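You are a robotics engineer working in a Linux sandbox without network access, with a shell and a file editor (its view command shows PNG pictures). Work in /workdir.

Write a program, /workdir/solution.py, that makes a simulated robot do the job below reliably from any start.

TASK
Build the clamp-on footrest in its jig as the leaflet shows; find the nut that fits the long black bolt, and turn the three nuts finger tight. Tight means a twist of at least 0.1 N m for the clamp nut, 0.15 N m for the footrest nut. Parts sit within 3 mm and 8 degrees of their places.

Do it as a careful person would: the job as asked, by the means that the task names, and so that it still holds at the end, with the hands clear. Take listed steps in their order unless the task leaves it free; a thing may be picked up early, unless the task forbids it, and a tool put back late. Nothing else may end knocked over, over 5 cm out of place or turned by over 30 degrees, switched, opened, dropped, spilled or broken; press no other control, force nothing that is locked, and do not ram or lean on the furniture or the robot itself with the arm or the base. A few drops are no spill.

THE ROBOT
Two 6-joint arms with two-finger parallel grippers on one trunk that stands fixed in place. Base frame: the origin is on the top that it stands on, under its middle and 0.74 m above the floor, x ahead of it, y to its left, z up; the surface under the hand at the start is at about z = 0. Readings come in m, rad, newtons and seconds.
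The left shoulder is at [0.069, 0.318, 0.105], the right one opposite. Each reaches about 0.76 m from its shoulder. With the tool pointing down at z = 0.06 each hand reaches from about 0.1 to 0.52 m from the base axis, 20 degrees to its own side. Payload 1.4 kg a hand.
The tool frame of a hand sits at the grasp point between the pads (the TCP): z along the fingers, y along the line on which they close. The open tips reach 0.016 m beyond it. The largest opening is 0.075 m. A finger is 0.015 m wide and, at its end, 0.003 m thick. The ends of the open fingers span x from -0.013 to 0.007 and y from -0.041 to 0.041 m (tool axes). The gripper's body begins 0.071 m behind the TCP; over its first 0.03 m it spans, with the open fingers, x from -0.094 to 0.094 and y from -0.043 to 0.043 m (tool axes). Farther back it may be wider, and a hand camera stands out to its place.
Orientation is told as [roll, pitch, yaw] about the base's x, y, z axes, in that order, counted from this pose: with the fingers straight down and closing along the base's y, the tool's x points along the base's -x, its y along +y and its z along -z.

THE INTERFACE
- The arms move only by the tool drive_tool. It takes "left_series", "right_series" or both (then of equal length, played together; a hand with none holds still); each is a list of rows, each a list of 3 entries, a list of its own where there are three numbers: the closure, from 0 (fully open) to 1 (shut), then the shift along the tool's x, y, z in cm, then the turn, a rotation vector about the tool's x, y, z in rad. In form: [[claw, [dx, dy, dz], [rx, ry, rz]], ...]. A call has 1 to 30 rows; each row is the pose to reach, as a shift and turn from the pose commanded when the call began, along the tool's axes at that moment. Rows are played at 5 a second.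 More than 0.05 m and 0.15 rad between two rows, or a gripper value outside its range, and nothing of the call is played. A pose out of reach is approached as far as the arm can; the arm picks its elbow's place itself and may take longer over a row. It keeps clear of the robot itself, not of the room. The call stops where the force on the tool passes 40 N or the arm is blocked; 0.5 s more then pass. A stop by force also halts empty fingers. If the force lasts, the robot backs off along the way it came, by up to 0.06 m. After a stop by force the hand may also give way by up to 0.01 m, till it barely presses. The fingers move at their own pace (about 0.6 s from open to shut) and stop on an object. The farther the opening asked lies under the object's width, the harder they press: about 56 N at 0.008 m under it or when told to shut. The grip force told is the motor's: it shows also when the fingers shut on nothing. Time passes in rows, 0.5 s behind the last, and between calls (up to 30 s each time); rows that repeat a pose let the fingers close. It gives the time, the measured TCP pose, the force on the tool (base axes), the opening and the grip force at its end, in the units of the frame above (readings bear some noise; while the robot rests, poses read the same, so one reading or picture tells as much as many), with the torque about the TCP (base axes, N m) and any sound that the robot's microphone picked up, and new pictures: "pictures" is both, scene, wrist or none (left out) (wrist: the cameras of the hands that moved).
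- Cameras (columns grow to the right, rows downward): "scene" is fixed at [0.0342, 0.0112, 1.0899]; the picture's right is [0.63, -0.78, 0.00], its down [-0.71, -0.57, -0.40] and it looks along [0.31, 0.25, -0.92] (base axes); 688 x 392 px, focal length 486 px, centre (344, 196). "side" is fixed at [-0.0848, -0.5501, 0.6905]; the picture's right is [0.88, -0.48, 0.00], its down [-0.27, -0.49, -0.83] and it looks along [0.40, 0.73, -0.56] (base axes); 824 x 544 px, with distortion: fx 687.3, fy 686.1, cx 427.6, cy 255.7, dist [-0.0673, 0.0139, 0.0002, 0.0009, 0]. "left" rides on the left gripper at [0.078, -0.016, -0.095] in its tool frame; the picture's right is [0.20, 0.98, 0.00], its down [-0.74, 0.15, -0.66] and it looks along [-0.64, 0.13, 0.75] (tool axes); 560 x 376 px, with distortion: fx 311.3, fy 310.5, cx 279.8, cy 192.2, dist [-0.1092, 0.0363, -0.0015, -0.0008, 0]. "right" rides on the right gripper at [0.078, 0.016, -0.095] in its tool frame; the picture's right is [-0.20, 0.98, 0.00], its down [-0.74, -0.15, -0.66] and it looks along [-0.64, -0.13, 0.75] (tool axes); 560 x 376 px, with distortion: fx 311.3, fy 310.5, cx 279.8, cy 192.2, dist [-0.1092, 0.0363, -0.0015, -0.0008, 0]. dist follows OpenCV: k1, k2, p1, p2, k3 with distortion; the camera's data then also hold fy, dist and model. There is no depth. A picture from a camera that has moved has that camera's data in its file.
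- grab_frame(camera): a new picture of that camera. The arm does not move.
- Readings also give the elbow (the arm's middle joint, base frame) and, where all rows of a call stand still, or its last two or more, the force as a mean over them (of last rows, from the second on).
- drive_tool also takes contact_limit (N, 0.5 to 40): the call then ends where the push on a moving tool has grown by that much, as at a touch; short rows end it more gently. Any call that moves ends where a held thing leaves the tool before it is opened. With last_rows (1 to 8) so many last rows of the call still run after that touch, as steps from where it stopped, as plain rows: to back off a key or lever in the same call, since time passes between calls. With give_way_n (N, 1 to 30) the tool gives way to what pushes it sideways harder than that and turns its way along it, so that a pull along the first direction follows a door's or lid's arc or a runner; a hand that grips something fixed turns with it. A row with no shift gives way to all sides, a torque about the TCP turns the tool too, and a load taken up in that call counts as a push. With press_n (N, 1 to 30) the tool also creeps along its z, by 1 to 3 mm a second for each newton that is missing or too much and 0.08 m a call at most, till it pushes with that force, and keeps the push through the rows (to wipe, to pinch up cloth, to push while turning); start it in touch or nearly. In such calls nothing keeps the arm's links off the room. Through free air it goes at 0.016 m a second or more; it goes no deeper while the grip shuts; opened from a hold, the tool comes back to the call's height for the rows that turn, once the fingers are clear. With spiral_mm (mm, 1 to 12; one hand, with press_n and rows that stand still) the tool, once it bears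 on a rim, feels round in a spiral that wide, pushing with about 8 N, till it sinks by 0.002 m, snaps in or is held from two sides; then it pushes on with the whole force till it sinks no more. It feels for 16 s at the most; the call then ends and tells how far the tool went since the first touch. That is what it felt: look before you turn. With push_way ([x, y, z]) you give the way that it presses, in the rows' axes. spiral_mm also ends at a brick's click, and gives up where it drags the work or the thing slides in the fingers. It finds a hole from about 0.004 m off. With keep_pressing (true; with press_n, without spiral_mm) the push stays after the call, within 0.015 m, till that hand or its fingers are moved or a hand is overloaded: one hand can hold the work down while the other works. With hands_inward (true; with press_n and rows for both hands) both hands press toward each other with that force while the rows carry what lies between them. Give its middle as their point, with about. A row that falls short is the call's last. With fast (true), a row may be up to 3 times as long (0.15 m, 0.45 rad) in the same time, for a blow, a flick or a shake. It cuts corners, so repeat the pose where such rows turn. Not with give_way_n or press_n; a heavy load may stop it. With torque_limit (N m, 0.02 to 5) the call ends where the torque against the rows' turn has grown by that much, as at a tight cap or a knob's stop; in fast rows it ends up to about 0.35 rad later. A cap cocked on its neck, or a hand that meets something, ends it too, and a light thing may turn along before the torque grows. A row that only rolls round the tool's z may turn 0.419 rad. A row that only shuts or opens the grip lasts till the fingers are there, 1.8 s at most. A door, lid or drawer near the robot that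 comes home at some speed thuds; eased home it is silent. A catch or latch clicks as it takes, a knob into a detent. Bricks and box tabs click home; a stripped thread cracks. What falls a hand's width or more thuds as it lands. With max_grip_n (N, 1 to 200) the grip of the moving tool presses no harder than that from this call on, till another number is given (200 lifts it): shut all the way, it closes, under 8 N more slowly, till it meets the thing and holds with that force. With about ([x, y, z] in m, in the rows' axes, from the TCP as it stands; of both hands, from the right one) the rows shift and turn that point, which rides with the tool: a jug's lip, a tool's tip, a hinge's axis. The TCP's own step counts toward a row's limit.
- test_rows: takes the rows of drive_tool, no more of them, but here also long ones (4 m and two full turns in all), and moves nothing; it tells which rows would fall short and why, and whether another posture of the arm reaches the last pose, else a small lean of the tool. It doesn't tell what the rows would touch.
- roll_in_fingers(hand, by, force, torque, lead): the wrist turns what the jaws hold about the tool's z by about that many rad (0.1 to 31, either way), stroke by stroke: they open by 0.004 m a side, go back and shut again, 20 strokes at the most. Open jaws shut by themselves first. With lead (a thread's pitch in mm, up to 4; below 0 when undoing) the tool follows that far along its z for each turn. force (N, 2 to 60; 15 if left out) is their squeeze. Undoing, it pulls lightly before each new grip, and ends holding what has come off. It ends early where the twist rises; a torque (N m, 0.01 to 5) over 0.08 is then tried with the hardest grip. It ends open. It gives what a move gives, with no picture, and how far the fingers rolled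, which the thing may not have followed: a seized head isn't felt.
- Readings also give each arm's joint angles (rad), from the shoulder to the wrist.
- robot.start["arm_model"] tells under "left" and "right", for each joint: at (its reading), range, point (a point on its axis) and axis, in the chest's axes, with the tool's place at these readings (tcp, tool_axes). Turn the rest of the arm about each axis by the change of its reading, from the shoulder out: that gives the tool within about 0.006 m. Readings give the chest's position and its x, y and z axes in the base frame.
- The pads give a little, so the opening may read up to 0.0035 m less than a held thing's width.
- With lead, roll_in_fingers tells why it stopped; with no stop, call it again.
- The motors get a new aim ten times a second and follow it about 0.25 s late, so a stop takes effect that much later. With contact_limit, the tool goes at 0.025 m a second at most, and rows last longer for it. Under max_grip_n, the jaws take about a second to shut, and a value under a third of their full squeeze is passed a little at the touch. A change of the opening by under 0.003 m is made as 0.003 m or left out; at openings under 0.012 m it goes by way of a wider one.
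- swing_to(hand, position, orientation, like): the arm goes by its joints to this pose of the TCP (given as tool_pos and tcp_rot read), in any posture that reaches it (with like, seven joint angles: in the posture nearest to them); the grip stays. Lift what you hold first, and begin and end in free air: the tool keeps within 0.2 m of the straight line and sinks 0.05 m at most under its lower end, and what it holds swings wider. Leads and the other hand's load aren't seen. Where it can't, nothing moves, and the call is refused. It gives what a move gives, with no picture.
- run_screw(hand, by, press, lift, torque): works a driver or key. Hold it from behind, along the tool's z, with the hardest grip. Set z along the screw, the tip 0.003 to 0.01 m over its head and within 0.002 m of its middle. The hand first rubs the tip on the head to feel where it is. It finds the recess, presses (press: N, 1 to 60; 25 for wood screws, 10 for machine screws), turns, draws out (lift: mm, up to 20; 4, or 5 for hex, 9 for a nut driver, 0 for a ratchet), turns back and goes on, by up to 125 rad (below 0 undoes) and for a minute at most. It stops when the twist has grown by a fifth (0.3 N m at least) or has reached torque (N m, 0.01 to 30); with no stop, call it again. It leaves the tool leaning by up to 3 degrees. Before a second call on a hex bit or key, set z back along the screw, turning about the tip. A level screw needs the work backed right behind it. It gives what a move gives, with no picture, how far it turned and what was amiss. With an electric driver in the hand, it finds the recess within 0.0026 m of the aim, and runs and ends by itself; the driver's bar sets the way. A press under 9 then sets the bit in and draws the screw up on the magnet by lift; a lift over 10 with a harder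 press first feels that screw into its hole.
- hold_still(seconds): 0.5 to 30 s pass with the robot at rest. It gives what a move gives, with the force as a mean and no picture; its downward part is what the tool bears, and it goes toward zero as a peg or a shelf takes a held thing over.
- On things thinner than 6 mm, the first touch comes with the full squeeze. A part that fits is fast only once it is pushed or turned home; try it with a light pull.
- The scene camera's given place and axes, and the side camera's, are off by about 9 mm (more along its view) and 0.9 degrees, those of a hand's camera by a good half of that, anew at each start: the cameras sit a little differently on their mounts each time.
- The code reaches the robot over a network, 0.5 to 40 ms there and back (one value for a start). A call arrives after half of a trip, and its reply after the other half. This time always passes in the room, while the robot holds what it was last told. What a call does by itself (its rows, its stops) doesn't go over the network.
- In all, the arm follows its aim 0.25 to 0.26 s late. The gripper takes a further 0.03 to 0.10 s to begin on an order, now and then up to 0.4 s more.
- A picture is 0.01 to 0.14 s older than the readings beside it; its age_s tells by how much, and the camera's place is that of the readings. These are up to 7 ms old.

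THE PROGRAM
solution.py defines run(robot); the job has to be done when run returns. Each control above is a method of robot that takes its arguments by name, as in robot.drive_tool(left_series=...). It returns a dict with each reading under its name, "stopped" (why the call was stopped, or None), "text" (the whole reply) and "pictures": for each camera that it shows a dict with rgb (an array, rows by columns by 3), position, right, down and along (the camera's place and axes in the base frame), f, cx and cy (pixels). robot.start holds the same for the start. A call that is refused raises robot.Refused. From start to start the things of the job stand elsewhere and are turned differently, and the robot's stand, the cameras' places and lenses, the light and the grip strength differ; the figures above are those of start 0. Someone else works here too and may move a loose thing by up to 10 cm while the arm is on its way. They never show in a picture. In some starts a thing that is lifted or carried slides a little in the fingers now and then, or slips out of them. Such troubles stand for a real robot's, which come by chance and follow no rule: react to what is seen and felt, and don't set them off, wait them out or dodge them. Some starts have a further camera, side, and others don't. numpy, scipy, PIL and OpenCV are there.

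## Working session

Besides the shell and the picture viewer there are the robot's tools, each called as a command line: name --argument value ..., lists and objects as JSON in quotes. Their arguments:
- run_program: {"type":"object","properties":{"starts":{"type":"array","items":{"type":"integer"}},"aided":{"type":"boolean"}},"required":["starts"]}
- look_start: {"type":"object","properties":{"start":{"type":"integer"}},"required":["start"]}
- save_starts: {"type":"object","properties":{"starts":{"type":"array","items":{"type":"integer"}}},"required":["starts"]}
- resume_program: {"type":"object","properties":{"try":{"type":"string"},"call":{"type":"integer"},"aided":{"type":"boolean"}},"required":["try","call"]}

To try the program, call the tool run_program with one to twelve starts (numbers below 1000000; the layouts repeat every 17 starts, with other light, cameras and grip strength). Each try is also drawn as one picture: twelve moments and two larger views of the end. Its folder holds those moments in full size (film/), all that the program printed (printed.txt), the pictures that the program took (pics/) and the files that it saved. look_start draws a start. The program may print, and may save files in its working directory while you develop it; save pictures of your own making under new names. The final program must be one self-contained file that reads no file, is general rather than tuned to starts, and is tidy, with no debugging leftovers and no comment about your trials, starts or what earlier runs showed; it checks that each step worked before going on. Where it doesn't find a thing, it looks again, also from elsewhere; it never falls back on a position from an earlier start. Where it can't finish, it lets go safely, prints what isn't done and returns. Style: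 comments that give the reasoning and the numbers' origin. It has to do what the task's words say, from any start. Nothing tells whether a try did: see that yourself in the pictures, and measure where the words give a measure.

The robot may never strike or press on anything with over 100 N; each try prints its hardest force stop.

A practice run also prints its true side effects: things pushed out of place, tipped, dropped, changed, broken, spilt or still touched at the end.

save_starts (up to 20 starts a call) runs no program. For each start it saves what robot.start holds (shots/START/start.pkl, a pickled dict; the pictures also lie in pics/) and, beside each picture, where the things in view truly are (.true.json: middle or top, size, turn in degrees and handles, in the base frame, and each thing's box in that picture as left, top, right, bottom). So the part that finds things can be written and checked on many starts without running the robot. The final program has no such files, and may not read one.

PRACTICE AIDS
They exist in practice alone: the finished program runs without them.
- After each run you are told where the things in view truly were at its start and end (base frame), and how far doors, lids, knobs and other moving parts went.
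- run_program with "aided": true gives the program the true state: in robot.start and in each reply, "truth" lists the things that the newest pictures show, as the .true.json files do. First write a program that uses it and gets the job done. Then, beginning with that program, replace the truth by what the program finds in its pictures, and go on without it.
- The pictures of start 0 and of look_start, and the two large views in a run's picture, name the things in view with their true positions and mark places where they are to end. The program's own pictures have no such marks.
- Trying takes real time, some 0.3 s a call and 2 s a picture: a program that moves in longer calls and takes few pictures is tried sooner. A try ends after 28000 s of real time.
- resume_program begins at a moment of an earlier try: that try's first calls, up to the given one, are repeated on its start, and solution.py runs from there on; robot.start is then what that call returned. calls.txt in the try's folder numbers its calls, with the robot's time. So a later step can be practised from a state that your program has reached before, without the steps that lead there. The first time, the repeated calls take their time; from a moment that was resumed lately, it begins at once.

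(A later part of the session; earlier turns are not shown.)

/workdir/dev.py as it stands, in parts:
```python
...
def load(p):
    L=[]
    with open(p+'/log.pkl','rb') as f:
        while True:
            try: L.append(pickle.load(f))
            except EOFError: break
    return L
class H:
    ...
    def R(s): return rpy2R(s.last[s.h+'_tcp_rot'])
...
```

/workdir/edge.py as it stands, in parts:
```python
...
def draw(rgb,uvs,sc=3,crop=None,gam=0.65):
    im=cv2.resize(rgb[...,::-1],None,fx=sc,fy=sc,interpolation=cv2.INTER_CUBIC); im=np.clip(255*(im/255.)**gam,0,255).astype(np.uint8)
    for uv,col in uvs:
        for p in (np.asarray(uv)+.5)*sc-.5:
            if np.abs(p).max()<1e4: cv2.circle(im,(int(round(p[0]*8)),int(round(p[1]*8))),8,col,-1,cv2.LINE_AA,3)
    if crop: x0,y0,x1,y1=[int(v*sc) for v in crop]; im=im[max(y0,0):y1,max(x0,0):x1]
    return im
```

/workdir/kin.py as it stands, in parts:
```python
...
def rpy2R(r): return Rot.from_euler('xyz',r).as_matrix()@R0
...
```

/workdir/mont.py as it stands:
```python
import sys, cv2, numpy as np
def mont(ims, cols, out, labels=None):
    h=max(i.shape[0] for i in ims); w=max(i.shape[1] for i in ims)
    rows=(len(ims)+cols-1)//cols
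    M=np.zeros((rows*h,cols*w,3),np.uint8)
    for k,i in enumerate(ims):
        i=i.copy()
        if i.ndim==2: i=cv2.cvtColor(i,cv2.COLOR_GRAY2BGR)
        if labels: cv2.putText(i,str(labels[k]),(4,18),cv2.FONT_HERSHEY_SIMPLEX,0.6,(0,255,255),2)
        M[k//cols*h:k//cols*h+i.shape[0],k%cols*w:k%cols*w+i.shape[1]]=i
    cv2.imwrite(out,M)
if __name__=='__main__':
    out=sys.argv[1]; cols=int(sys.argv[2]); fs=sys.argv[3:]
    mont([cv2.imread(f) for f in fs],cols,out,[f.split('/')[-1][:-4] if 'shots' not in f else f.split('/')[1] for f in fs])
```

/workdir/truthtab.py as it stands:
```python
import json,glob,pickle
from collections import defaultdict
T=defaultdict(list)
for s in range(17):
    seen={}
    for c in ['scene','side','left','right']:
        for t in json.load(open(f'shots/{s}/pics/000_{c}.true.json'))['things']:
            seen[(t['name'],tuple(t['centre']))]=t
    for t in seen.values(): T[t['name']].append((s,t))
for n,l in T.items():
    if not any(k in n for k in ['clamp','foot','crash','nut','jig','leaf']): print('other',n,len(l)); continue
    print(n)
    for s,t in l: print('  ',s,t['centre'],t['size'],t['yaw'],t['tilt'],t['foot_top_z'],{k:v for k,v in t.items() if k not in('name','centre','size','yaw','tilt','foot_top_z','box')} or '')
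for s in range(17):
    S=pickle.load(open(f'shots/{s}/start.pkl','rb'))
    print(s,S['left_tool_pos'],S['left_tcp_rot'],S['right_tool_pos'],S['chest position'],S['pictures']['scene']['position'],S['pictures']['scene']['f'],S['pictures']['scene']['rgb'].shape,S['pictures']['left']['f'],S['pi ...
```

```bash
cd /workdir; python3 truthtab.py; python3 -c "
import json,glob
f=sorted(glob.glob('shots/2/pics/*scene.true.json')+glob.glob('shots/2/*scene*.true.json'));print(f)
print(json.dumps(json.load(open(f[0])))[:5000])"
```

```text
clamp u-bolt
   0 [0.233, 0.535, 0.033] [0.046, 0.008, 0.061] -90.0 0 [0.003, 0.064] 
   1 [0.233, 0.585, 0.033] [0.046, 0.008, 0.061] -90.0 0 [0.003, 0.064] 
   2 [0.233, 0.285, 0.033] [0.046, 0.008, 0.061] -90.0 0 [0.003, 0.064] 
   3 [0.233, 0.385, 0.033] [0.046, 0.008, 0.061] -90.0 0 [0.003, 0.064] 
   4 [0.233, 0.285, 0.033] [0.046, 0.008, 0.061] -90.0 0 [0.003, 0.064] 
   5 [0.233, 0.385, 0.033] [0.046, 0.008, 0.061] -90.0 0 [0.003, 0.064] 
   6 [0.233, 0.285, 0.033] [0.046, 0.008, 0.061] -90.0 0 [0.003, 0.064] 
   7 [0.233, 0.585, 0.033] [0.046, 0.008, 0.061] -90.0 0 [0.003, 0.064] 
   8 [0.233, 0.285, 0.033] [0.046, 0.008, 0.061] -90.0 0 [0.003, 0.064] 
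   9 [0.233, 0.285, 0.033] [0.046, 0.008, 0.061] -90.0 0 [0.003, 0.064] 
   10 [0.183, 0.235, 0.033] [0.046, 0.008, 0.061] -90.0 0 [0.003, 0.064] 
   11 [0.233, 0.285, 0.033] [0.046, 0.008, 0.061] -90.0 0 [0.003, 0.064] 
   12 [0.233, 0.285, 0.033] [0.046, 0.008, 0.061] -90.0 0 [0.003, 0.064] 
   13 [0.233, 0.585, 0.033] [0.046, 0.008, 0.061] -90.0 0 [0.003, 0.064] 
   14 [0.233, 0.385, 0.033] [0.046, 0.008, 0.061] -90.0 0 [0.003, 0.064] 
   15 [0.183, 0.235, 0.033] [0.046, 0.008, 0.061] -90.0 0 [0.003, 0.064] 
   16 [0.183, 0.235, 0.033] [0.046, 0.008, 0.061] -90.0 0 [0.003, 0.064] 
long black footrest bolt
   0 [0.169, 0.578, 0.053] [0.019, 0.022, 0.105] -84.0 0 [0.0, 0.105] 
   1 [0.11, 0.542, 0.053] [0.019, 0.022, 0.105] -129.0 0 [0.0, 0.105] 
   2 [0.251, 0.389, 0.053] [0.019, 0.022, 0.105] -72.0 0 [0.0, 0.105] 
   3 [0.197, 0.475, 0.053] [0.019, 0.022, 0.105] -104.0 0 [0.0, 0.105] 
   4 [0.363, 0.369, 0.053] [0.019, 0.022, 0.105] -113.0 0 [0.0, 0.105] 
   5 [0.233, 0.474, 0.053] [0.019, 0.022, 0.105] -55.0 0 [0.0, 0.105] 
   6 [0.24, 0.382, 0.053] [0.019, 0.022, 0.105] -120.0 0 [0.0, 0.105] 
   7 [0.19, 0.564, 0.053] [0.019, 0.022, 0.105] -81.0 0 [0.0, 0.105] 
   8 [0.2, 0.35, 0.053] [0.019, 0.022, 0.105] -104.0 0 [0.0, 0.105] 
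   9 [0.148, 0.335, 0.053] [0.019, 0.022, 0.105] -119.0 0 [0.0, 0.105] 
   10 [0.268, 0.298, 0.053] [0.019, 0.022, 0.105] -87.0 0 [0.0, 0.105] 
   11 [0.19, 0.361, 0.053] [0.019, 0.022, 0.105] -107.0 0 [0.0, 0.105] 
   12 [0.277, 0.351, 0.053] [0.019, 0.022, 0.105] -89.0 0 [0.0, 0.105] 
   13 [0.102, 0.567, 0.053] [0.019, 0.022, 0.105] -113.0 0 [0.0, 0.105] 
   14 [0.128, 0.44, 0.053] [0.019, 0.022, 0.105] -114.0 0 [0.0, 0.105] 
   15 [0.117, 0.254, 0.053] [0.019, 0.022, 0.105] -91.0 0 [0.0, 0.105] 
   16 [0.228, 0.285, 0.053] [0.019, 0.022, 0.105] -103.0 0 [0.0, 0.105] 
crash bar tube
   0 [0.478, 0.577, 0.014] [0.028, 0.11, 0.028] 81.0 0 [0.0, 0.028] 
   1 [0.45, 0.552, 0.014] [0.028, 0.11, 0.028] -168.0 0 [0.0, 0.028] 
   2 [0.416, 0.323, 0.014] [0.028, 0.11, 0.028] -4.0 0 [0.0, 0.028] 
   3 [0.401, 0.464, 0.014] [0.028, 0.11, 0.028] 122.0 0 [0.0, 0.028] 
   4 [0.13, 0.135, 0.014] [0.028, 0.11, 0.028] 4.0 0 [0.0, 0.028] 
   5 [0.362, 0.328, 0.014] [0.028, 0.11, 0.028] -80.0 0 [0.0, 0.028] 
   6 [0.418, 0.356, 0.014] [0.028, 0.11, 0.028] -76.0 0 [0.0, 0.028] 
   7 [0.123, 0.575, 0.014] [0.028, 0.11, 0.028] -177.0 0 [0.0, 0.028] 
   8 [0.462, 0.234, 0.014] [0.028, 0.11, 0.028] -175.0 0 [0.0, 0.028] 
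   9 [0.447, 0.186, 0.014] [0.028, 0.11, 0.028] 9.0 71 [-0.004, 0.032] 
   10 [0.073, 0.109, 0.014] [0.028, 0.11, 0.028] -127.0 0 [0.0, 0.028] 
   11 [0.119, 0.081, 0.014] [0.028, 0.11, 0.028] -28.0 0 [0.0, 0.028] 
   12 [0.231, 0.226, 0.014] [0.028, 0.11, 0.028] 94.0 0 [0.0, 0.028] 
   13 [0.147, 0.463, 0.014] [0.028, 0.11, 0.028] 15.0 0 [0.0, 0.028] 
   14 [0.279, 0.323, 0.014] [0.028, 0.11, 0.028] 96.0 0 [0.0, 0.028] 
   15 [0.041, 0.116, 0.014] [0.028, 0.11, 0.028] 91.0 0 [0.0, 0.028] 
   16 [0.014, 0.14, 0.014] [0.028, 0.11, 0.028] -125.0 0 [0.0, 0.028] 
clamp saddle
   0 [0.349, 0.494, 0.007] [0.058, 0.022, 0.014] 24.0 0 [0.0, 0.014] 
   1 [0.327, 0.663, 0.007] [0.058, 0.022, 0.014] -71.0 0 [0.0, 0.014] 
   2 [0.466, 0.082, 0.007] [0.058, 0.022, 0.014] -88.0 0 [0.0, 0.014] 
   3 [0.139, 0.384, 0.007] [0.058, 0.022, 0.014] 140.0 0 [0.0, 0.014] 
   4 [0.433, 0.28, 0.007] [0.058, 0.022, 0.014] 56.0 0 [0.0, 0.014] 
   5 [0.473, 0.432, 0.007] [0.058, 0.022, 0.014] 122.0 0 [0.0, 0.014] 
   6 [0.141, 0.199, 0.007] [0.058, 0.022, 0.014] -100.0 0 [0.0, 0.014] 
   7 [0.15, 0.468, 0.007] [0.058, 0.022, 0.014] -82.0 0 [0.0, 0.014] 
   8 [0.323, 0.368, 0.007] [0.058, 0.022, 0.014] 6.0 0 [0.0, 0.014] 
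   9 [0.358, 0.345, 0.007] [0.058, 0.022, 0.014] 158.0 0 [0.0, 0.014] 
   10 [0.354, 0.31, 0.007] [0.058, 0.022, 0.014] 133.0 0 [0.0, 0.014] 
   11 [0.468, 0.18, 0.007] [0.058, 0.022, 0.014] -72.0 0 [0.0, 0.014] 
   12 [0.081, 0.172, 0.007] [0.058, 0.022, 0.014] -135.0 0 [0.0, 0.014] 
   13 [0.301, 0.663, 0.007] [0.058, 0.022, 0.014] 79.0 0 [0.0, 0.014] 
   14 [0.454, 0.169, 0.007] [0.058, 0.022, 0.014] 159.0 0 [0.0, 0.014] 
   15 [0.501, 0.292, 0.007] [0.058, 0.022, 0.014] 163.0 0 [0.0, 0.014] 
   16 [0.238, 0.226, 0.007] [0.058, 0.022, 0.014] 81.0 0 [0.0, 0.014] 
footrest bracket
   0 [0.251, 0.362, 0.011] [0.121, 0.03, 0.006] -84.0 25 [-0.001, 0.023] 
   1 [0.233, 0.436, 0.013] [0.121, 0.03, 0.006] -88.0 0 [0.01, 0.016] 
   2 [0.231, 0.045, 0.009] [0.121, 0.03, 0.006] -79.0 6 [0.0, 0.018] 
   3 [0.252, 0.139, 0.009] [0.121, 0.03, 0.006] -87.0 6 [0.0, 0.018] 
   4 [0.231, 0.159, 0.012] [0.121, 0.03, 0.006] -84.0 7 [0.002, 0.022] 
   5 [0.215, 0.139, 0.009] [0.121, 0.03, 0.006] -78.0 6 [0.0, 0.018] 
   6 [0.251, 0.161, 0.011] [0.121, 0.03, 0.006] -86.0 34 [0.0, 0.022] 
   7 [0.241, 0.318, 0.003] [0.121, 0.03, 0.006] -94.0 0 [0.0, 0.006] 
   8 [0.229, 0.13, 0.013] [0.121, 0.03, 0.006] -99.0 0 [0.01, 0.016] 
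   9 [0.211, 0.049, 0.009] [0.121, 0.03, 0.006] -94.0 6 [0.0, 0.019] 
   10 [0.178, 0.052, 0.012] [0.121, 0.03, 0.006] -108.0 7 [0.002, 0.022] 
   11 [0.242, 0.046, 0.009] [0.121, 0.03, 0.006] -76.0 6 [0.0, 0.018] 
   12 [0.204, 0.071, 0.01] [0.121, 0.03, 0.006] -79.0 32 [0.0, 0.021] 
   13 [0.235, 0.422, 0.013] [0.121, 0.03, 0.006] -89.0 0 [0.01, 0.016] 
   14 [0.239, 0.134, 0.008] [0.121, 0.03, 0.006] -94.0 5 [0.0, 0.017] 
   15 [0.186, 0.072, 0.013] [0.121, 0.03, 0.006] -95.0 0 [0.01, 0.016] 
   16 [0.171, 0.081, 0.013] [0.121, 0.03, 0.006] -98.0 0 [0.01, 0.016] 
footrest rubber
   0 [0.063, 0.438, 0.036] [0.034, 0.034, 0.072] 130.0 0 [0.0, 0.072] 
   1 [0.407, 0.654, 0.036] [0.034, 0.034, 0.072] 130.0 0 [0.0, 0.072] 
   2 [0.177, 0.221, 0.036] [0.034, 0.034, 0.072] -83.0 0 [0.0, 0.072] 
   3 [0.267, 0.474, 0.036] [0.034, 0.034, 0.072] -94.0 0 [0.0, 0.072] 
   4 [0.471, 0.101, 0.036] [0.034, 0.034, 0.072] 73.0 0 [0.0, 0.072] 
   5 [0.414, 0.473, 0.036] [0.034, 0.034, 0.072] 4.0 0 [0.0, 0.072] 
   6 [0.459, 0.082, 0.036] [0.034, 0.034, 0.072] 153.0 0 [0.0, 0.072] 
   7 [0.461, 0.526, 0.036] [0.034, 0.034, 0.072] 162.0 0 [0.0, 0.072] 
   8 [0.465, 0.381, 0.036] [0.034, 0.034, 0.072] 129.0 0 [0.0, 0.072] 
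   9 [0.265, 0.391, 0.036] [0.034, 0.034, 0.072] 131.0 0 [0.0, 0.072] 
   10 [0.33, 0.172, 0.036] [0.034, 0.034, 0.072] 145.0 0 [0.0, 0.072] 
   11 [0.285, 0.376, 0.036] [0.034, 0.034, 0.072] 148.0 0 [0.0, 0.072] 
   12 [0.347, 0.347, 0.036] [0.034, 0.034, 0.072] 85.0 0 [0.0, 0.072] 
   13 [0.436, 0.554, 0.036] [0.034, 0.034, 0.072] 122.0 0 [0.0, 0.072] 
   14 [0.333, 0.448, 0.036] [0.034, 0.034, 0.072] -110.0 0 [0.0, 0.072] 
   15 [0.429, 0.26, 0.036] [0.034, 0.034, 0.072] -136.0 0 [0.0, 0.072] 
   16 [0.379, 0.28, 0.036] [0.034, 0.034, 0.072] -165.0 0 [0.0, 0.072] 
footrest washer
   0 [0.396, 0.224, 0.007] [0.032, 0.032, 0.003] -94.0 22 [0.0, 0.015] 
   1 [0.456, 0.351, 0.002] [0.032, 0.032, 0.003] -81.0 0 [0.0, 0.003] 
   2 [0.435, -0.028, 0.002] [0.032, 0.032, 0.003] -62.0 0 [0.0, 0.003] 
   3 [0.39, 0.053, 0.002] [0.032, 0.032, 0.003] -100.0 0 [0.0, 0.003] 
   4 [0.466, 0.011, 0.002] [0.032, 0.032, 0.003] -81.0 0 [0.0, 0.003] 
   5 [0.392, 0.087, 0.01] [0.032, 0.032, 0.003] -129.0 32 [-0.001, 0.02] 
   6 [0.375, 0.016, 0.002] [0.032, 0.032, 0.003] -87.0 0 [0.0, 0.003] 
   7 [0.47, 0.308, 0.002] [0.032, 0.032, 0.003] -119.0 0 [0.0, 0.003] 
   8 [0.475, -0.014, 0.002] [0.032, 0.032, 0.003] -97.0 0 [0.0, 0.003] 
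   9 [0.382, -0.003, 0.008] [0.032, 0.032, 0.003] -90.0 27 [-0.001, 0.018] 
   10 [0.336, -0.104, 0.002] [0.032, 0.032, 0.003] -88.0 0 [0.0, 0.003] 
   11 [0.417, -0.033, 0.002] [0.032, 0.032, 0.003] -103.0 0 [0.0, 0.003] 
   12 [0.398, -0.054, 0.002] [0.032, 0.032, 0.003] -90.0 0 [0.0, 0.003] 
   13 [0.438, 0.33, 0.002] [0.032, 0.032, 0.003] -117.0 0 [0.0, 0.003] 
   14 [0.382, 0.051, 0.002] [0.032, 0.032, 0.003] -86.0 0 [0.0, 0.003] 
   15 [0.334, -0.09, 0.002] [0.032, 0.032, 0.003] -114.0 0 [0.0, 0.003] 
   16 [0.344, -0.057, 0.012] [0.032, 0.032, 0.003] -94.0 0 [0.01, 0.013] 
clamp nut
   0 [0.146, 0.361, 0.006] [0.018, 0.018, 0.011] -118.0 0 [0.0, 0.011] 
   0 [0.431, 0.28, 0.006] [0.018, 0.018, 0.011] 36.0 0 [0.0, 0.011] 
   1 [0.355, 0.2, 0.006] [0.018, 0.018, 0.011] 100.0 0 [0.0, 0.011] 
   1 [0.186, 0.241, 0.006] [0.018, 0.018, 0.011] 103.0 0 [0.0, 0.011] 
   2 [0.274, 0.21, 0.006] [0.018, 0.018, 0.011] 7.0 0 [0.0, 0.011] 
   2 [0.165, -0.003, 0.006] [0.018, 0.018, 0.011] 143.0 0 [0.0, 0.011] 
   3 [0.155, 0.309, 0.006] [0.018, 0.018, 0.011] 24.0 0 [0.0, 0.011] 
   3 [0.038, 0.131, 0.006] [0.018, 0.018, 0.011] -94.0 0 [0.0, 0.011] 
   4 [0.329, -0.124, 0.006] [0.018, 0.018, 0.011] -173.0 0 [0.0, 0.011] 
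   4 [0.149, -0.02, 0.006] [0.018, 0.018, 0.011] 33.0 0 [0.0, 0.011] 
   5 [0.144, 0.385, 0.006] [0.018, 0.018, 0.011] -47.0 0 [0.0, 0.011] 
   5 [0.055, 0.103, 0.006] [0.018, 0.018, 0.011] 19.0 0 [0.0, 0.011] 
   6 [0.164, 0.34, 0.006] [0.018, 0.018, 0.011] 40.0 0 [0.0, 0.011] 
   6 [0.247, 0.008, 0.006] [0.018, 0.018, 0.011] 46.0 0 [0.0, 0.011] 
   7 [0.268, 0.172, 0.006] [0.018, 0.018, 0.011] -163.0 0 [0.0, 0.011] 
   7 [0.394, 0.168, 0.006] [0.018, 0.018, 0.011] 97.0 0 [0.0, 0.011] 
   8 [0.269, 0.236, 0.006] [0.018, 0.018, 0.011] -27.0 0 [0.0, 0.011] 
   8 [0.258, -0.056, 0.006] [0.018, 0.018, 0.011] 112.0 0 [0.0, 0.011] 
   9 [0.451, 0.097, 0.006] [0.018, 0.018, 0.011] -62.0 0 [0.0, 0.011] 
   9 [0.349, -0.116, 0.006] [0.018, 0.018, 0.011] 9.0 0 [0.0, 0.011] 
   10 [0.27, 0.199, 0.006] [0.018, 0.018, 0.011] 162.0 0 [0.0, 0.011] 
   10 [0.156, -0.092, 0.006] [0.018, 0.018, 0.011] -141.0 0 [0.0, 0.011] 
   11 [0.194, 0.201, 0.006] [0.018, 0.018, 0.011] -80.0 0 [0.0, 0.011] 
   11 [0.286, -0.14, 0.006] [0.018, 0.018, 0.011] -169.0 0 [0.0, 0.011] 
   12 [0.321, -0.133, 0.006] [0.018, 0.018, 0.011] -18.0 0 [0.0, 0.011] 
   12 [0.406, -0.13, 0.006] [0.018, 0.018, 0.011] 10.0 0 [0.0, 0.011] 
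   13 [0.418, 0.174, 0.006] [0.018, 0.018, 0.011] 45.0 0 [0.0, 0.011] 
   13 [0.447, 0.246, 0.006] [0.018, 0.018, 0.011] 163.0 0 [0.0, 0.011] 
   14 [0.115, 0.165, 0.006] [0.018, 0.018, 0.011] 88.0 0 [0.0, 0.011] 
   14 [0.314, -0.027, 0.006] [0.018, 0.018, 0.011] 33.0 0 [0.0, 0.011] 
   15 [0.259, -0.176, 0.006] [0.018, 0.018, 0.011] 15.0 0 [0.0, 0.011] 
   15 [0.083, 0.004, 0.006] [0.018, 0.018, 0.011] 144.0 0 [0.0, 0.011] 
   16 [0.203, -0.048, 0.006] [0.018, 0.018, 0.011] -63.0 0 [0.0, 0.011] 
   16 [0.398, 0.089, 0.006] [0.018, 0.018, 0.011] -125.0 0 [0.0, 0.011] 
footrest nut
   0 [0.139, 0.217, 0.007] [0.026, 0.026, 0.014] -51.0 0 [0.0, 0.014] 
   1 [0.151, 0.398, 0.007] [0.026, 0.026, 0.014] -30.0 0 [0.0, 0.014] 
   2 [0.434, -0.106, 0.007] [0.026, 0.026, 0.014] 32.0 0 [0.0, 0.014] 
   3 [0.213, 0.042, 0.007] [0.026, 0.026, 0.014] -10.0 0 [0.0, 0.014] 
   4 [0.257, -0.051, 0.007] [0.026, 0.026, 0.014] -105.0 0 [0.0, 0.014] 
   5 [0.113, 0.23, 0.007] [0.026, 0.026, 0.014] 171.0 0 [0.0, 0.014] 
   6 [0.454, -0.05, 0.007] [0.026, 0.026, 0.014] -17.0 0 [0.0, 0.014] 
   7 [0.451, 0.24, 0.007] [0.026, 0.026, 0.014] -169.0 0 [0.0, 0.014] 
   8 [0.482, 0.13, 0.007] [0.026, 0.026, 0.014] -38.0 0 [0.0, 0.014] 
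   9 [0.453, -0.125, 0.007] [0.026, 0.026, 0.014] -40.0 0 [0.0, 0.014] 
   10 [0.457, -0.151, 0.007] [0.026, 0.026, 0.014] -95.0 0 [0.0, 0.014] 
   11 [0.2, -0.052, 0.007] [0.026, 0.026, 0.014] -62.0 0 [0.0, 0.014] 
   12 [0.447, -0.05, 0.007] [0.026, 0.026, 0.014] 163.0 0 [0.0, 0.014] 
   13 [0.116, 0.375, 0.007] [0.026, 0.026, 0.014] -175.0 0 [0.0, 0.014] 
   14 [0.448, 0.069, 0.007] [0.026, 0.026, 0.014] 66.0 0 [0.0, 0.014] 
   15 [0.061, -0.147, 0.007] [0.026, 0.026, 0.014] -57.0 0 [0.0, 0.014] 
   16 [0.396, -0.074, 0.007] [0.026, 0.026, 0.014] 104.0 0 [0.0, 0.014] 
leaflet
   0 [0.607, -0.205, 0.133] [0.42, 0.193, 0.265] -90.0 0 [0.0, 0.265] 
   1 [0.607, -0.155, 0.133] [0.42, 0.193, 0.265] -90.0 0 [0.0, 0.265] 
   3 [0.607, -0.355, 0.133] [0.42, 0.193, 0.265] -90.0 0 [0.0, 0.265] 
   5 [0.607, -0.355, 0.133] [0.42, 0.193, 0.265] -90.0 0 [0.0, 0.265] 
   6 [0.611, 0.172, 0.133] [0.42, 0.193, 0.265] -91.0 0 [0.0, 0.265] 
   6 [0.607, -0.455, 0.133] [0.42, 0.193, 0.265] -90.0 0 [0.0, 0.265] 
   7 [0.607, -0.155, 0.133] [0.42, 0.193, 0.265] -90.0 0 [0.0, 0.265] 
   8 [0.607, -0.455, 0.133] [0.42, 0.193, 0.265] -90.0 0 [0.0, 0.265] 
   9 [0.607, -0.455, 0.133] [0.42, 0.193, 0.265] -90.0 0 [0.0, 0.265] 
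   9 [0.605, 0.128, 0.133] [0.42, 0.193, 0.265] -93.0 0 [0.0, 0.265] 
   10 [0.515, 0.147, 0.133] [0.42, 0.193, 0.265] -91.0 0 [0.0, 0.265] 
   12 [0.607, -0.455, 0.133] [0.42, 0.193, 0.265] -90.0 0 [0.0, 0.265] 
   13 [0.607, -0.155, 0.133] [0.42, 0.193, 0.265] -90.0 0 [0.0, 0.265] 
   14 [0.607, -0.355, 0.133] [0.42, 0.193, 0.265] -90.0 0 [0.0, 0.265] 
   15 [0.557, -0.505, 0.133] [0.42, 0.193, 0.265] -90.0 0 [0.0, 0.265] 
   16 [0.547, 0.14, 0.133] [0.42, 0.193, 0.265] -85.0 0 [0.0, 0.265] 
   16 [0.557, -0.505, 0.133] [0.42, 0.193, 0.265] -90.0 0 [0.0, 0.265] 
other warning bulb 21
other large bezel 16
other friction plate 4
other speedometer 15
oversize nut
   1 [0.313, 0.305, 0.008] [0.03, 0.03, 0.015] -50.0 0 [0.0, 0.015] 
   7 [0.313, 0.305, 0.008] [0.03, 0.03, 0.015] -50.0 0 [0.0, 0.015] 
other small bezel 12
other fuel gauge 10
undersize nut
   7 [0.313, 0.245, 0.007] [0.023, 0.023, 0.013] -70.0 0 [0.0, 0.013] 
   10 [0.263, -0.105, 0.007] [0.023, 0.023, 0.013] -70.0 0 [0.0, 0.013] 
   12 [0.313, -0.055, 0.007] [0.023, 0.023, 0.013] -70.0 0 [0.0, 0.013] 
   15 [0.263, -0.105, 0.007] [0.023, 0.023, 0.013] -70.0 0 [0.0, 0.013] 
   16 [0.263, -0.105, 0.007] [0.023, 0.023, 0.013] -70.0 0 [0.0, 0.013] 
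0 [0.1864, 0.6298, 0.1123] [0.004, 0.009, 0.017] [0.3976, -0.2944, 0.124] [-0.0001, 0.0001, 0.105] [0.0342 0.0112 1.0899] 485.8 (392, 688, 3) 311.3 (376, 560, 3) [-0.0848 -0.5501  0.6905]
1 [0.1863, 0.6295, 0.1094] [0.003, 0.009, 0.016] [0.3979, -0.2952, 0.1221] [-0.0001, -0.0001, 0.1049] [0.6041 0.192  1.4559] 538.5 (392, 688, 3) 311.3 (376, 560, 3) [-0.185  -0.3757  0.83  ]
2 [0.3961, 0.2947, 0.118] [-0.009, 0.017, 0.003] [0.398, -0.2949, 0.1217] [-0.0002, -0.0, 0.1048] [ 0.175  -0.0355  1.0228] 468.2 (392, 688, 3) 311.3 (376, 560, 3) [-0.1201 -0.5897  1.1222]
3 [0.1865, 0.6293, 0.1101] [0.003, 0.01, 0.017] [0.3982, -0.2953, 0.1221] [0.0001, 0.0, 0.1051] [-0.0072 -0.0357  1.0691] 538.5 (392, 688, 3) 311.3 (376, 560, 3) [-0.1312 -0.5563  0.66  ]
4 [0.3976, 0.2944, 0.1142] [-0.01, 0.012, 0.005] [0.3983, -0.2946, 0.1221] [0.0001, 0.0, 0.1049] [ 0.0283 -0.1738  0.9764] 538.5 (392, 688, 3) 311.3 (376, 560, 3) [-0.2924 -0.8304  1.4155]
5 [0.1865, 0.6298, 0.1089] [0.003, 0.01, 0.016] [0.3981, -0.2947, 0.1222] [-0.0, 0.0001, 0.105] [ 0.0473 -0.1269  1.0528] 538.5 (392, 688, 3) 311.3 (376, 560, 3) [-0.4098 -0.6256  1.5221]
6 [0.3978, 0.2942, 0.1139] [-0.012, 0.012, 0.009] [0.3986, -0.2952, 0.1215] [0.0001, 0.0001, 0.1052] [ 0.2165 -0.1432  1.0096] 429.4 (392, 688, 3) 311.3 (376, 560, 3) [-0.1573 -0.5083  0.6742]
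7 [0.3975, 0.2939, 0.1142] [-0.012, 0.011, 0.005] [0.3976, -0.2957, 0.122] [-0.0, 0.0, 0.1051] [-0.1799  0.8273  0.8563] 435.9 (392, 688, 3) 311.3 (376, 560, 3) [ 0.5721 -0.4881  0.8582]
8 [0.3971, 0.2942, 0.1165] [-0.014, 0.011, 0.003] [0.398, -0.2968, 0.1232] [-0.0001, -0.0, 0.105] [ 0.1198 -0.0523  1.0213] 538.5 (392, 688, 3) 311.3 (376, 560, 3) [-0.2275 -0.5285  1.1191]
9 [0.3986, 0.2945, 0.1211] [-0.009, 0.005, 0.004] [0.3977, -0.2948, 0.1219] [-0.0001, -0.0001, 0.1051] [0.0835 0.0013 1.0078] 443.0 (392, 688, 3) 311.3 (376, 560, 3) [-0.2566 -0.3868  0.6919]
10 [0.3974, 0.2953, 0.1167] [-0.009, 0.007, 0.005] [0.398, -0.2943, 0.1219] [0.0001, -0.0001, 0.1051] [-0.0448 -0.1503  1.0003] 538.5 (392, 688, 3) 311.3 (376, 560, 3) [-0.5191 -0.7061  0.8733]
11 [0.3979, 0.294, 0.115] [-0.01, 0.011, 0.005] [0.3989, -0.2951, 0.1218] [-0.0001, 0.0, 0.1051] [ 0.0135 -0.1953  0.9742] 538.5 (392, 688, 3) 311.3 (376, 560, 3) [-0.3365 -0.7045  0.9415]
12 [0.3947, 0.2937, 0.1165] [-0.012, 0.021, 0.002] [0.3975, -0.2946, 0.1217] [0.0, -0.0001, 0.1049] [-0.0195 -0.1123  0.9431] 538.5 (392, 688, 3) 311.3 (376, 560, 3) [ 0.5331 -0.4072  0.8017]
13 [0.0682, 0.6618, 0.0994] [-0.018, 0.009, 0.017] [0.3976, -0.2952, 0.1222] [0.0001, -0.0, 0.1051] [0.5864 0.0977 1.078 ] 529.1 (392, 688, 3) 311.3 (376, 560, 3) [-0.0894 -0.2985  0.9673]
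14 [0.3975, 0.294, 0.108] [-0.012, 0.01, 0.002] [0.398, -0.2942, 0.1316] [-0.0002, -0.0001, 0.1049] [ 0.0908 -0.1429  0.996 ] 494.8 (392, 688, 3) 311.3 (376, 560, 3) [-0.0629  0.8624  0.3764]
15 [0.3982, 0.2944, 0.1292] [-0.012, 0.009, 0.003] [0.3978, -0.294, 0.1224] [0.0001, -0.0001, 0.1049] [ 0.0261 -0.0111  1.1031] 538.5 (392, 688, 3) 311.3 (376, 560, 3) [-0.3681  0.4882  0.7746]
16 [0.3972, 0.2936, 0.1151] [-0.014, 0.01, 0.002] [0.398, -0.2947, 0.1224] [0.0001, 0.0001, 0.105] [ 0.0512 -0.2981  1.0218] 538.5 (392, 688, 3) 311.3 (376, 560, 3) [-0.4636 -0.6585  1.0611]
['shots/2/pics/000_scene.true.json']
{"time_s": 0.0, "things": [{"name": "clamp u-bolt", "centre": [0.233, 0.285, 0.033], "size": [0.046, 0.008, 0.061], "yaw": -90.0, "tilt": 0, "foot_top_z": [0.003, 0.064], "box": [325, 92, 333, 118]}, {"name": "long black footrest bolt", "centre": [0.251, 0.389, 0.053], "size": [0.019, 0.022, 0.105], "yaw": -72.0, "tilt": 0, "foot_top_z": [0.0, 0.105], "box": [321, 43, 330, 71]}, {"name": "crash bar tube", "centre": [0.416, 0.323, 0.014], "size": [0.028, 0.11, 0.028], "yaw": -4.0, "tilt": 0, "foot_top_z": [0.0, 0.028], "box": [393, 52, 415, 100]}, {"name": "clamp saddle", "centre": [0.466, 0.082, 0.007], "size": [0.058, 0.022, 0.014], "yaw": -88.0, "tilt": 0, "foot_top_z": [0.0, 0.014], "box": [445, 157, 464, 186]}, {"name": "footrest bracket", "centre": [0.231, 0.045, 0.009], "size": [0.121, 0.03, 0.006], "yaw": -79.0, "tilt": 6, "foot_top_z": [0.0, 0.018], "box": [340, 188, 371, 240]}, {"name": "footrest rubber", "centre": [0.177, 0.221, 0.036], "size": [0.034, 0.034, 0.072], "yaw": -83.0, "tilt": 0, "foot_top_z": [0.0, 0.072], "box": [302, 128, 320, 151]}, {"name": "footrest washer", "centre": [0.435, -0.028, 0.002], "size": [0.032, 0.032, 0.003], "yaw": -62.0, "tilt":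 0, "foot_top_z": [0.0, 0.003], "box": [447, 216, 462, 231]}, {"name": "clamp nut", "centre": [0.274, 0.21, 0.006], "size": [0.018, 0.018, 0.011], "yaw": 7.0, "tilt": 0, "foot_top_z": [0.0, 0.011], "box": [351, 134, 359, 142]}, {"name": "clamp nut", "centre": [0.165, -0.003, 0.006], "size": [0.018, 0.018, 0.011], "yaw": 143.0, "tilt": 0, "foot_top_z": [0.0, 0.011], "box": [327, 239, 336, 247]}, {"name": "footrest nut", "centre": [0.434, -0.106, 0.007], "size": [0.026, 0.026, 0.014], "yaw": 32.0, "tilt": 0, "foot_top_z": [0.0, 0.014], "box": [458, 253, 470, 265]}, {"name": "large bezel", "centre": [0.343, -0.285, 0.007], "size": [0.058, 0.058, 0.014], "yaw": -90.0, "tilt": 0, "foot_top_z": [0.0, 0.014], "box": [433, 338, 461, 368]}, {"name": "small bezel", "centre": [0.338, -0.203, 0.007], "size": [0.048, 0.048, 0.014], "yaw": -90.0, "tilt": 0, "foot_top_z": [0.0, 0.014], "box": [422, 303, 446, 326]}, {"name": "speedometer", "centre": [0.25, -0.29, 0.013], "size": [0.055, 0.059, 0.026], "yaw": -90.0, "tilt": 0, "foot_top_z": [0.0, 0.026], "box": [390, 352, 419, 383]}, {"name": "fuel gauge", "centre": [0.25, -0.211, 0.013], "size": [0.045, 0.049, 0.026], "yaw": -90.0, "tilt": 0, "foot_top_z": [0.0, 0.026], "box": [383, 318, 407, 342]}, {"name": "warning bulb", "centre": [0.223, -0.366, 0.016], "size": [0.012, 0.012, 0.024], "yaw": -90.0, "tilt": 0, "foot_top_z": [0.004, 0.028]}, {"name": "warning bulb", "centre": [0.223, -0.408, 0.016], "size": [0.012, 0.012, 0.024], "yaw": -90.0, "tilt": 0, "foot_top_z": [0.004, 0.028]}]}
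```

View /workdir/start0/pics/000_side.png

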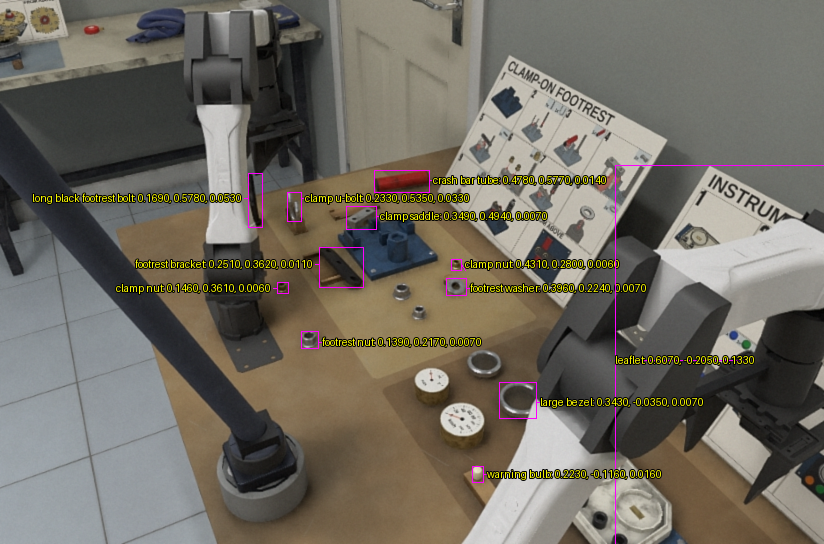

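```bash
cd /workdir; python3 -c "
import pickle,cv2
from mont import mont
ims=[cv2.resize(pickle.load(open(f'shots/{s}/start.pkl','rb'))['pictures']['scene']['rgb'][...,::-1],None,fx=0.55,fy=0.55,interpolation=cv2.INTER_AREA) for s in range(16)]
mont(ims,4,'v/a.png',list(range(16)))"
```

```text
(no output)
```

View /workdir/v/a.png

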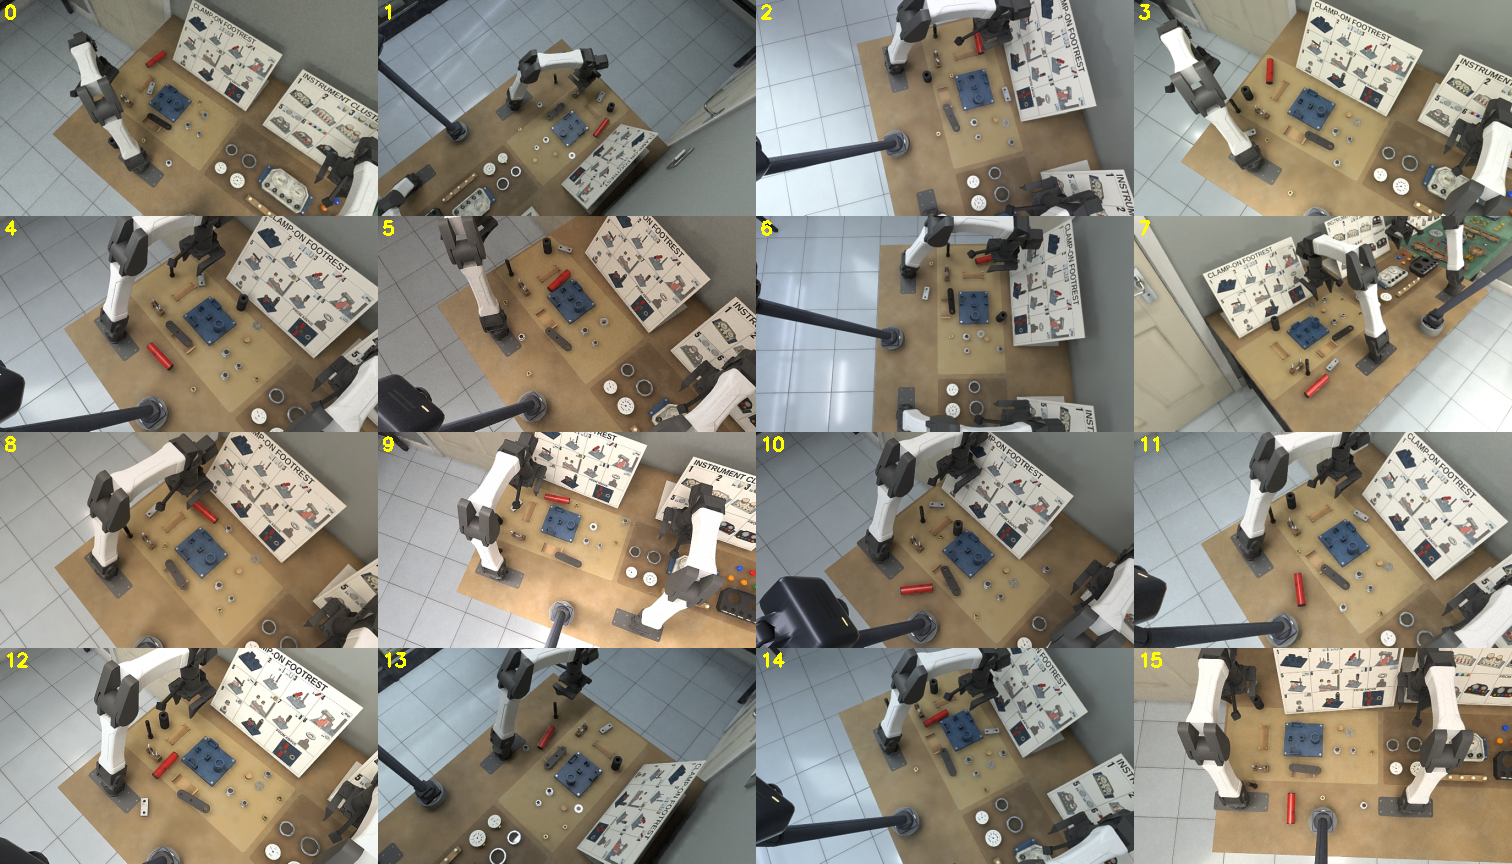

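```bash
cd /workdir; cat > t.py <<'E'
from off import *
np.set_printoptions(precision=4,suppress=True,linewidth=200)
for s in (0,2):
    S=pickle.load(open(f'shots/{s}/start.pkl','rb'))
    for h in('left','right')[:2-s//2]:
        a=Arm(S,h); q=np.zeros(6); p,R,P,A=a.fk(q,True); print(s,h,a.rng.T); print(np.c_[P,A]); print(p); print(R)
L=load('runs/004_start2'); a=Arm(L[0][2],'left'); E=[]
for n,k,r in L:
    if 'left_joint angles' in r:
        q=np.array(r['left_joint angles'])[IDX]; p,R=a.fk(q); E.append(np.r_[p-r['left_tool_pos'],Rot.from_matrix(R@rpy2R(r['left_tcp_rot']).T).as_rotvec()])
print(np.mean(E,0),np.std(E,0))
print(S['arm_model']['left'])
E
python3 t.py
```

```text
0 left [[-2.5831 -1.5359  0.0349 -1.5359  0.0349 -2.0595]
 [ 3.0194  2.0595  3.0543  1.5359  3.1067  2.0595]]
[[ 0.0599  0.3001  0.0641  0.      0.     -1.    ]
 [ 0.0799  0.3     0.105  -0.      1.      0.    ]
 [ 0.0799  0.3001  0.3691 -0.      1.     -0.    ]
 [ 0.0199  0.3001  0.6141 -0.      1.     -0.    ]
 [-0.0196  0.3001  0.688  -1.     -0.     -0.0001]
 [ 0.0199  0.2648  0.688  -0.      1.     -0.    ]]
[0.0639 0.1338 0.6881]
[[ 1.     -0.0002  0.    ]
 [ 0.      0.     -1.    ]
 [ 0.0002  1.      0.    ]]
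0 right [[-2.5831 -1.5359  0.0349 -1.5359  0.0349 -2.0595]
 [ 3.0194  2.0595  3.0543  1.5359  3.1067  2.0595]]
[[ 0.0599 -0.2999  0.0641  0.      0.      1.    ]
 [ 0.0799 -0.2999  0.105   0.0001  1.      0.    ]
 [ 0.0799 -0.2999  0.369   0.0001  1.      0.    ]
 [ 0.0199 -0.2998  0.614   0.0001  1.     -0.    ]
 [-0.0196 -0.2999  0.688   1.     -0.0001  0.0001]
 [ 0.0199 -0.2646  0.688   0.0001  1.      0.0001]]
[ 0.0639 -0.1336  0.688 ]
[[ 1.      0.0001  0.0001]
 [-0.0001  0.0001  1.    ]
 [ 0.0001 -1.      0.0001]]
2 left [[-2.5831 -1.5359  0.0349 -1.5359  0.0349 -2.0595]
 [ 3.0194  2.0595  3.0543  1.5359  3.1067  2.0595]]
[[ 0.0598  0.3     0.0639  0.      0.     -1.    ]
 [ 0.0798  0.3     0.1048 -0.0001  1.      0.    ]
 [ 0.0798  0.3     0.3688 -0.0001  1.      0.    ]
 [ 0.0197  0.2999  0.6138 -0.0001  1.     -0.    ]
 [-0.0198  0.3     0.6878 -1.     -0.0001 -0.0001]
 [ 0.0197  0.2646  0.6877 -0.0001  1.     -0.    ]]
[0.0637 0.1337 0.6877]
[[ 1.     -0.0001  0.0001]
 [ 0.0001  0.     -1.    ]
 [ 0.0001  1.      0.    ]]
[-0.0001 -0.     -0.0002 -0.0003 -0.0002  0.0001] [0.0002 0.0003 0.0002 0.001  0.001  0.0012]
{'at': [0.0096, 0.43878, 0.0, 1.31842, 1.40098, 1.56172, 0.01292], 'range': [[-2.58309, 3.01942], [-1.53589, 2.05949], [0.0, 0.0], [0.03491, 3.05433], [-1.53589, 1.53589], [0.03491, 3.10669], [-2.05949, 2.05949]], 'point': [[0.06, 0.3, -0.0409], [0.08, 0.2998, 0.0], [0.08, 0.2998, 0.0], [0.1921, 0.2987, 0.239], [0.444, 0.2963, 0.2526], [0.4823, 0.296, 0.178], [0.4422, 0.296, 0.1433]], 'axis': [[0.0, 0.0, -1.0], [0.0095, 1.0, 0.0], [0.0, 0.0, 0.0], [0.0095, 1.0, 0.0], [0.0095, 1.0, 0.0], [0.9998, -0.0095, -0.0165], [0.0166, 0.0089, 0.9998]], 'slides': [False, False, False, False, False, False, False], 'tcp': [0.396, 0.2947, 0.0131], 'tool_axes': [[-0.9999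, -0.0034, 0.0166], [-0.0035, 1.0, -0.0088], [-0.0166, -0.0089, -0.9998]]}
```

```bash
cd /workdir; cat > t2.py <<'E'
from off import *
L=load('runs/004_start2'); ims=[]
for n,k,r in L:
    if n=='grab_frame' and k['camera']=='right': ims.append(draw(r['pictures']['right']['rgb'],[],1.0,(100,0,460,300),0.5))
mont(ims,3,'v/a.png')
E
python3 t2.py
```

```text
(no output)
```

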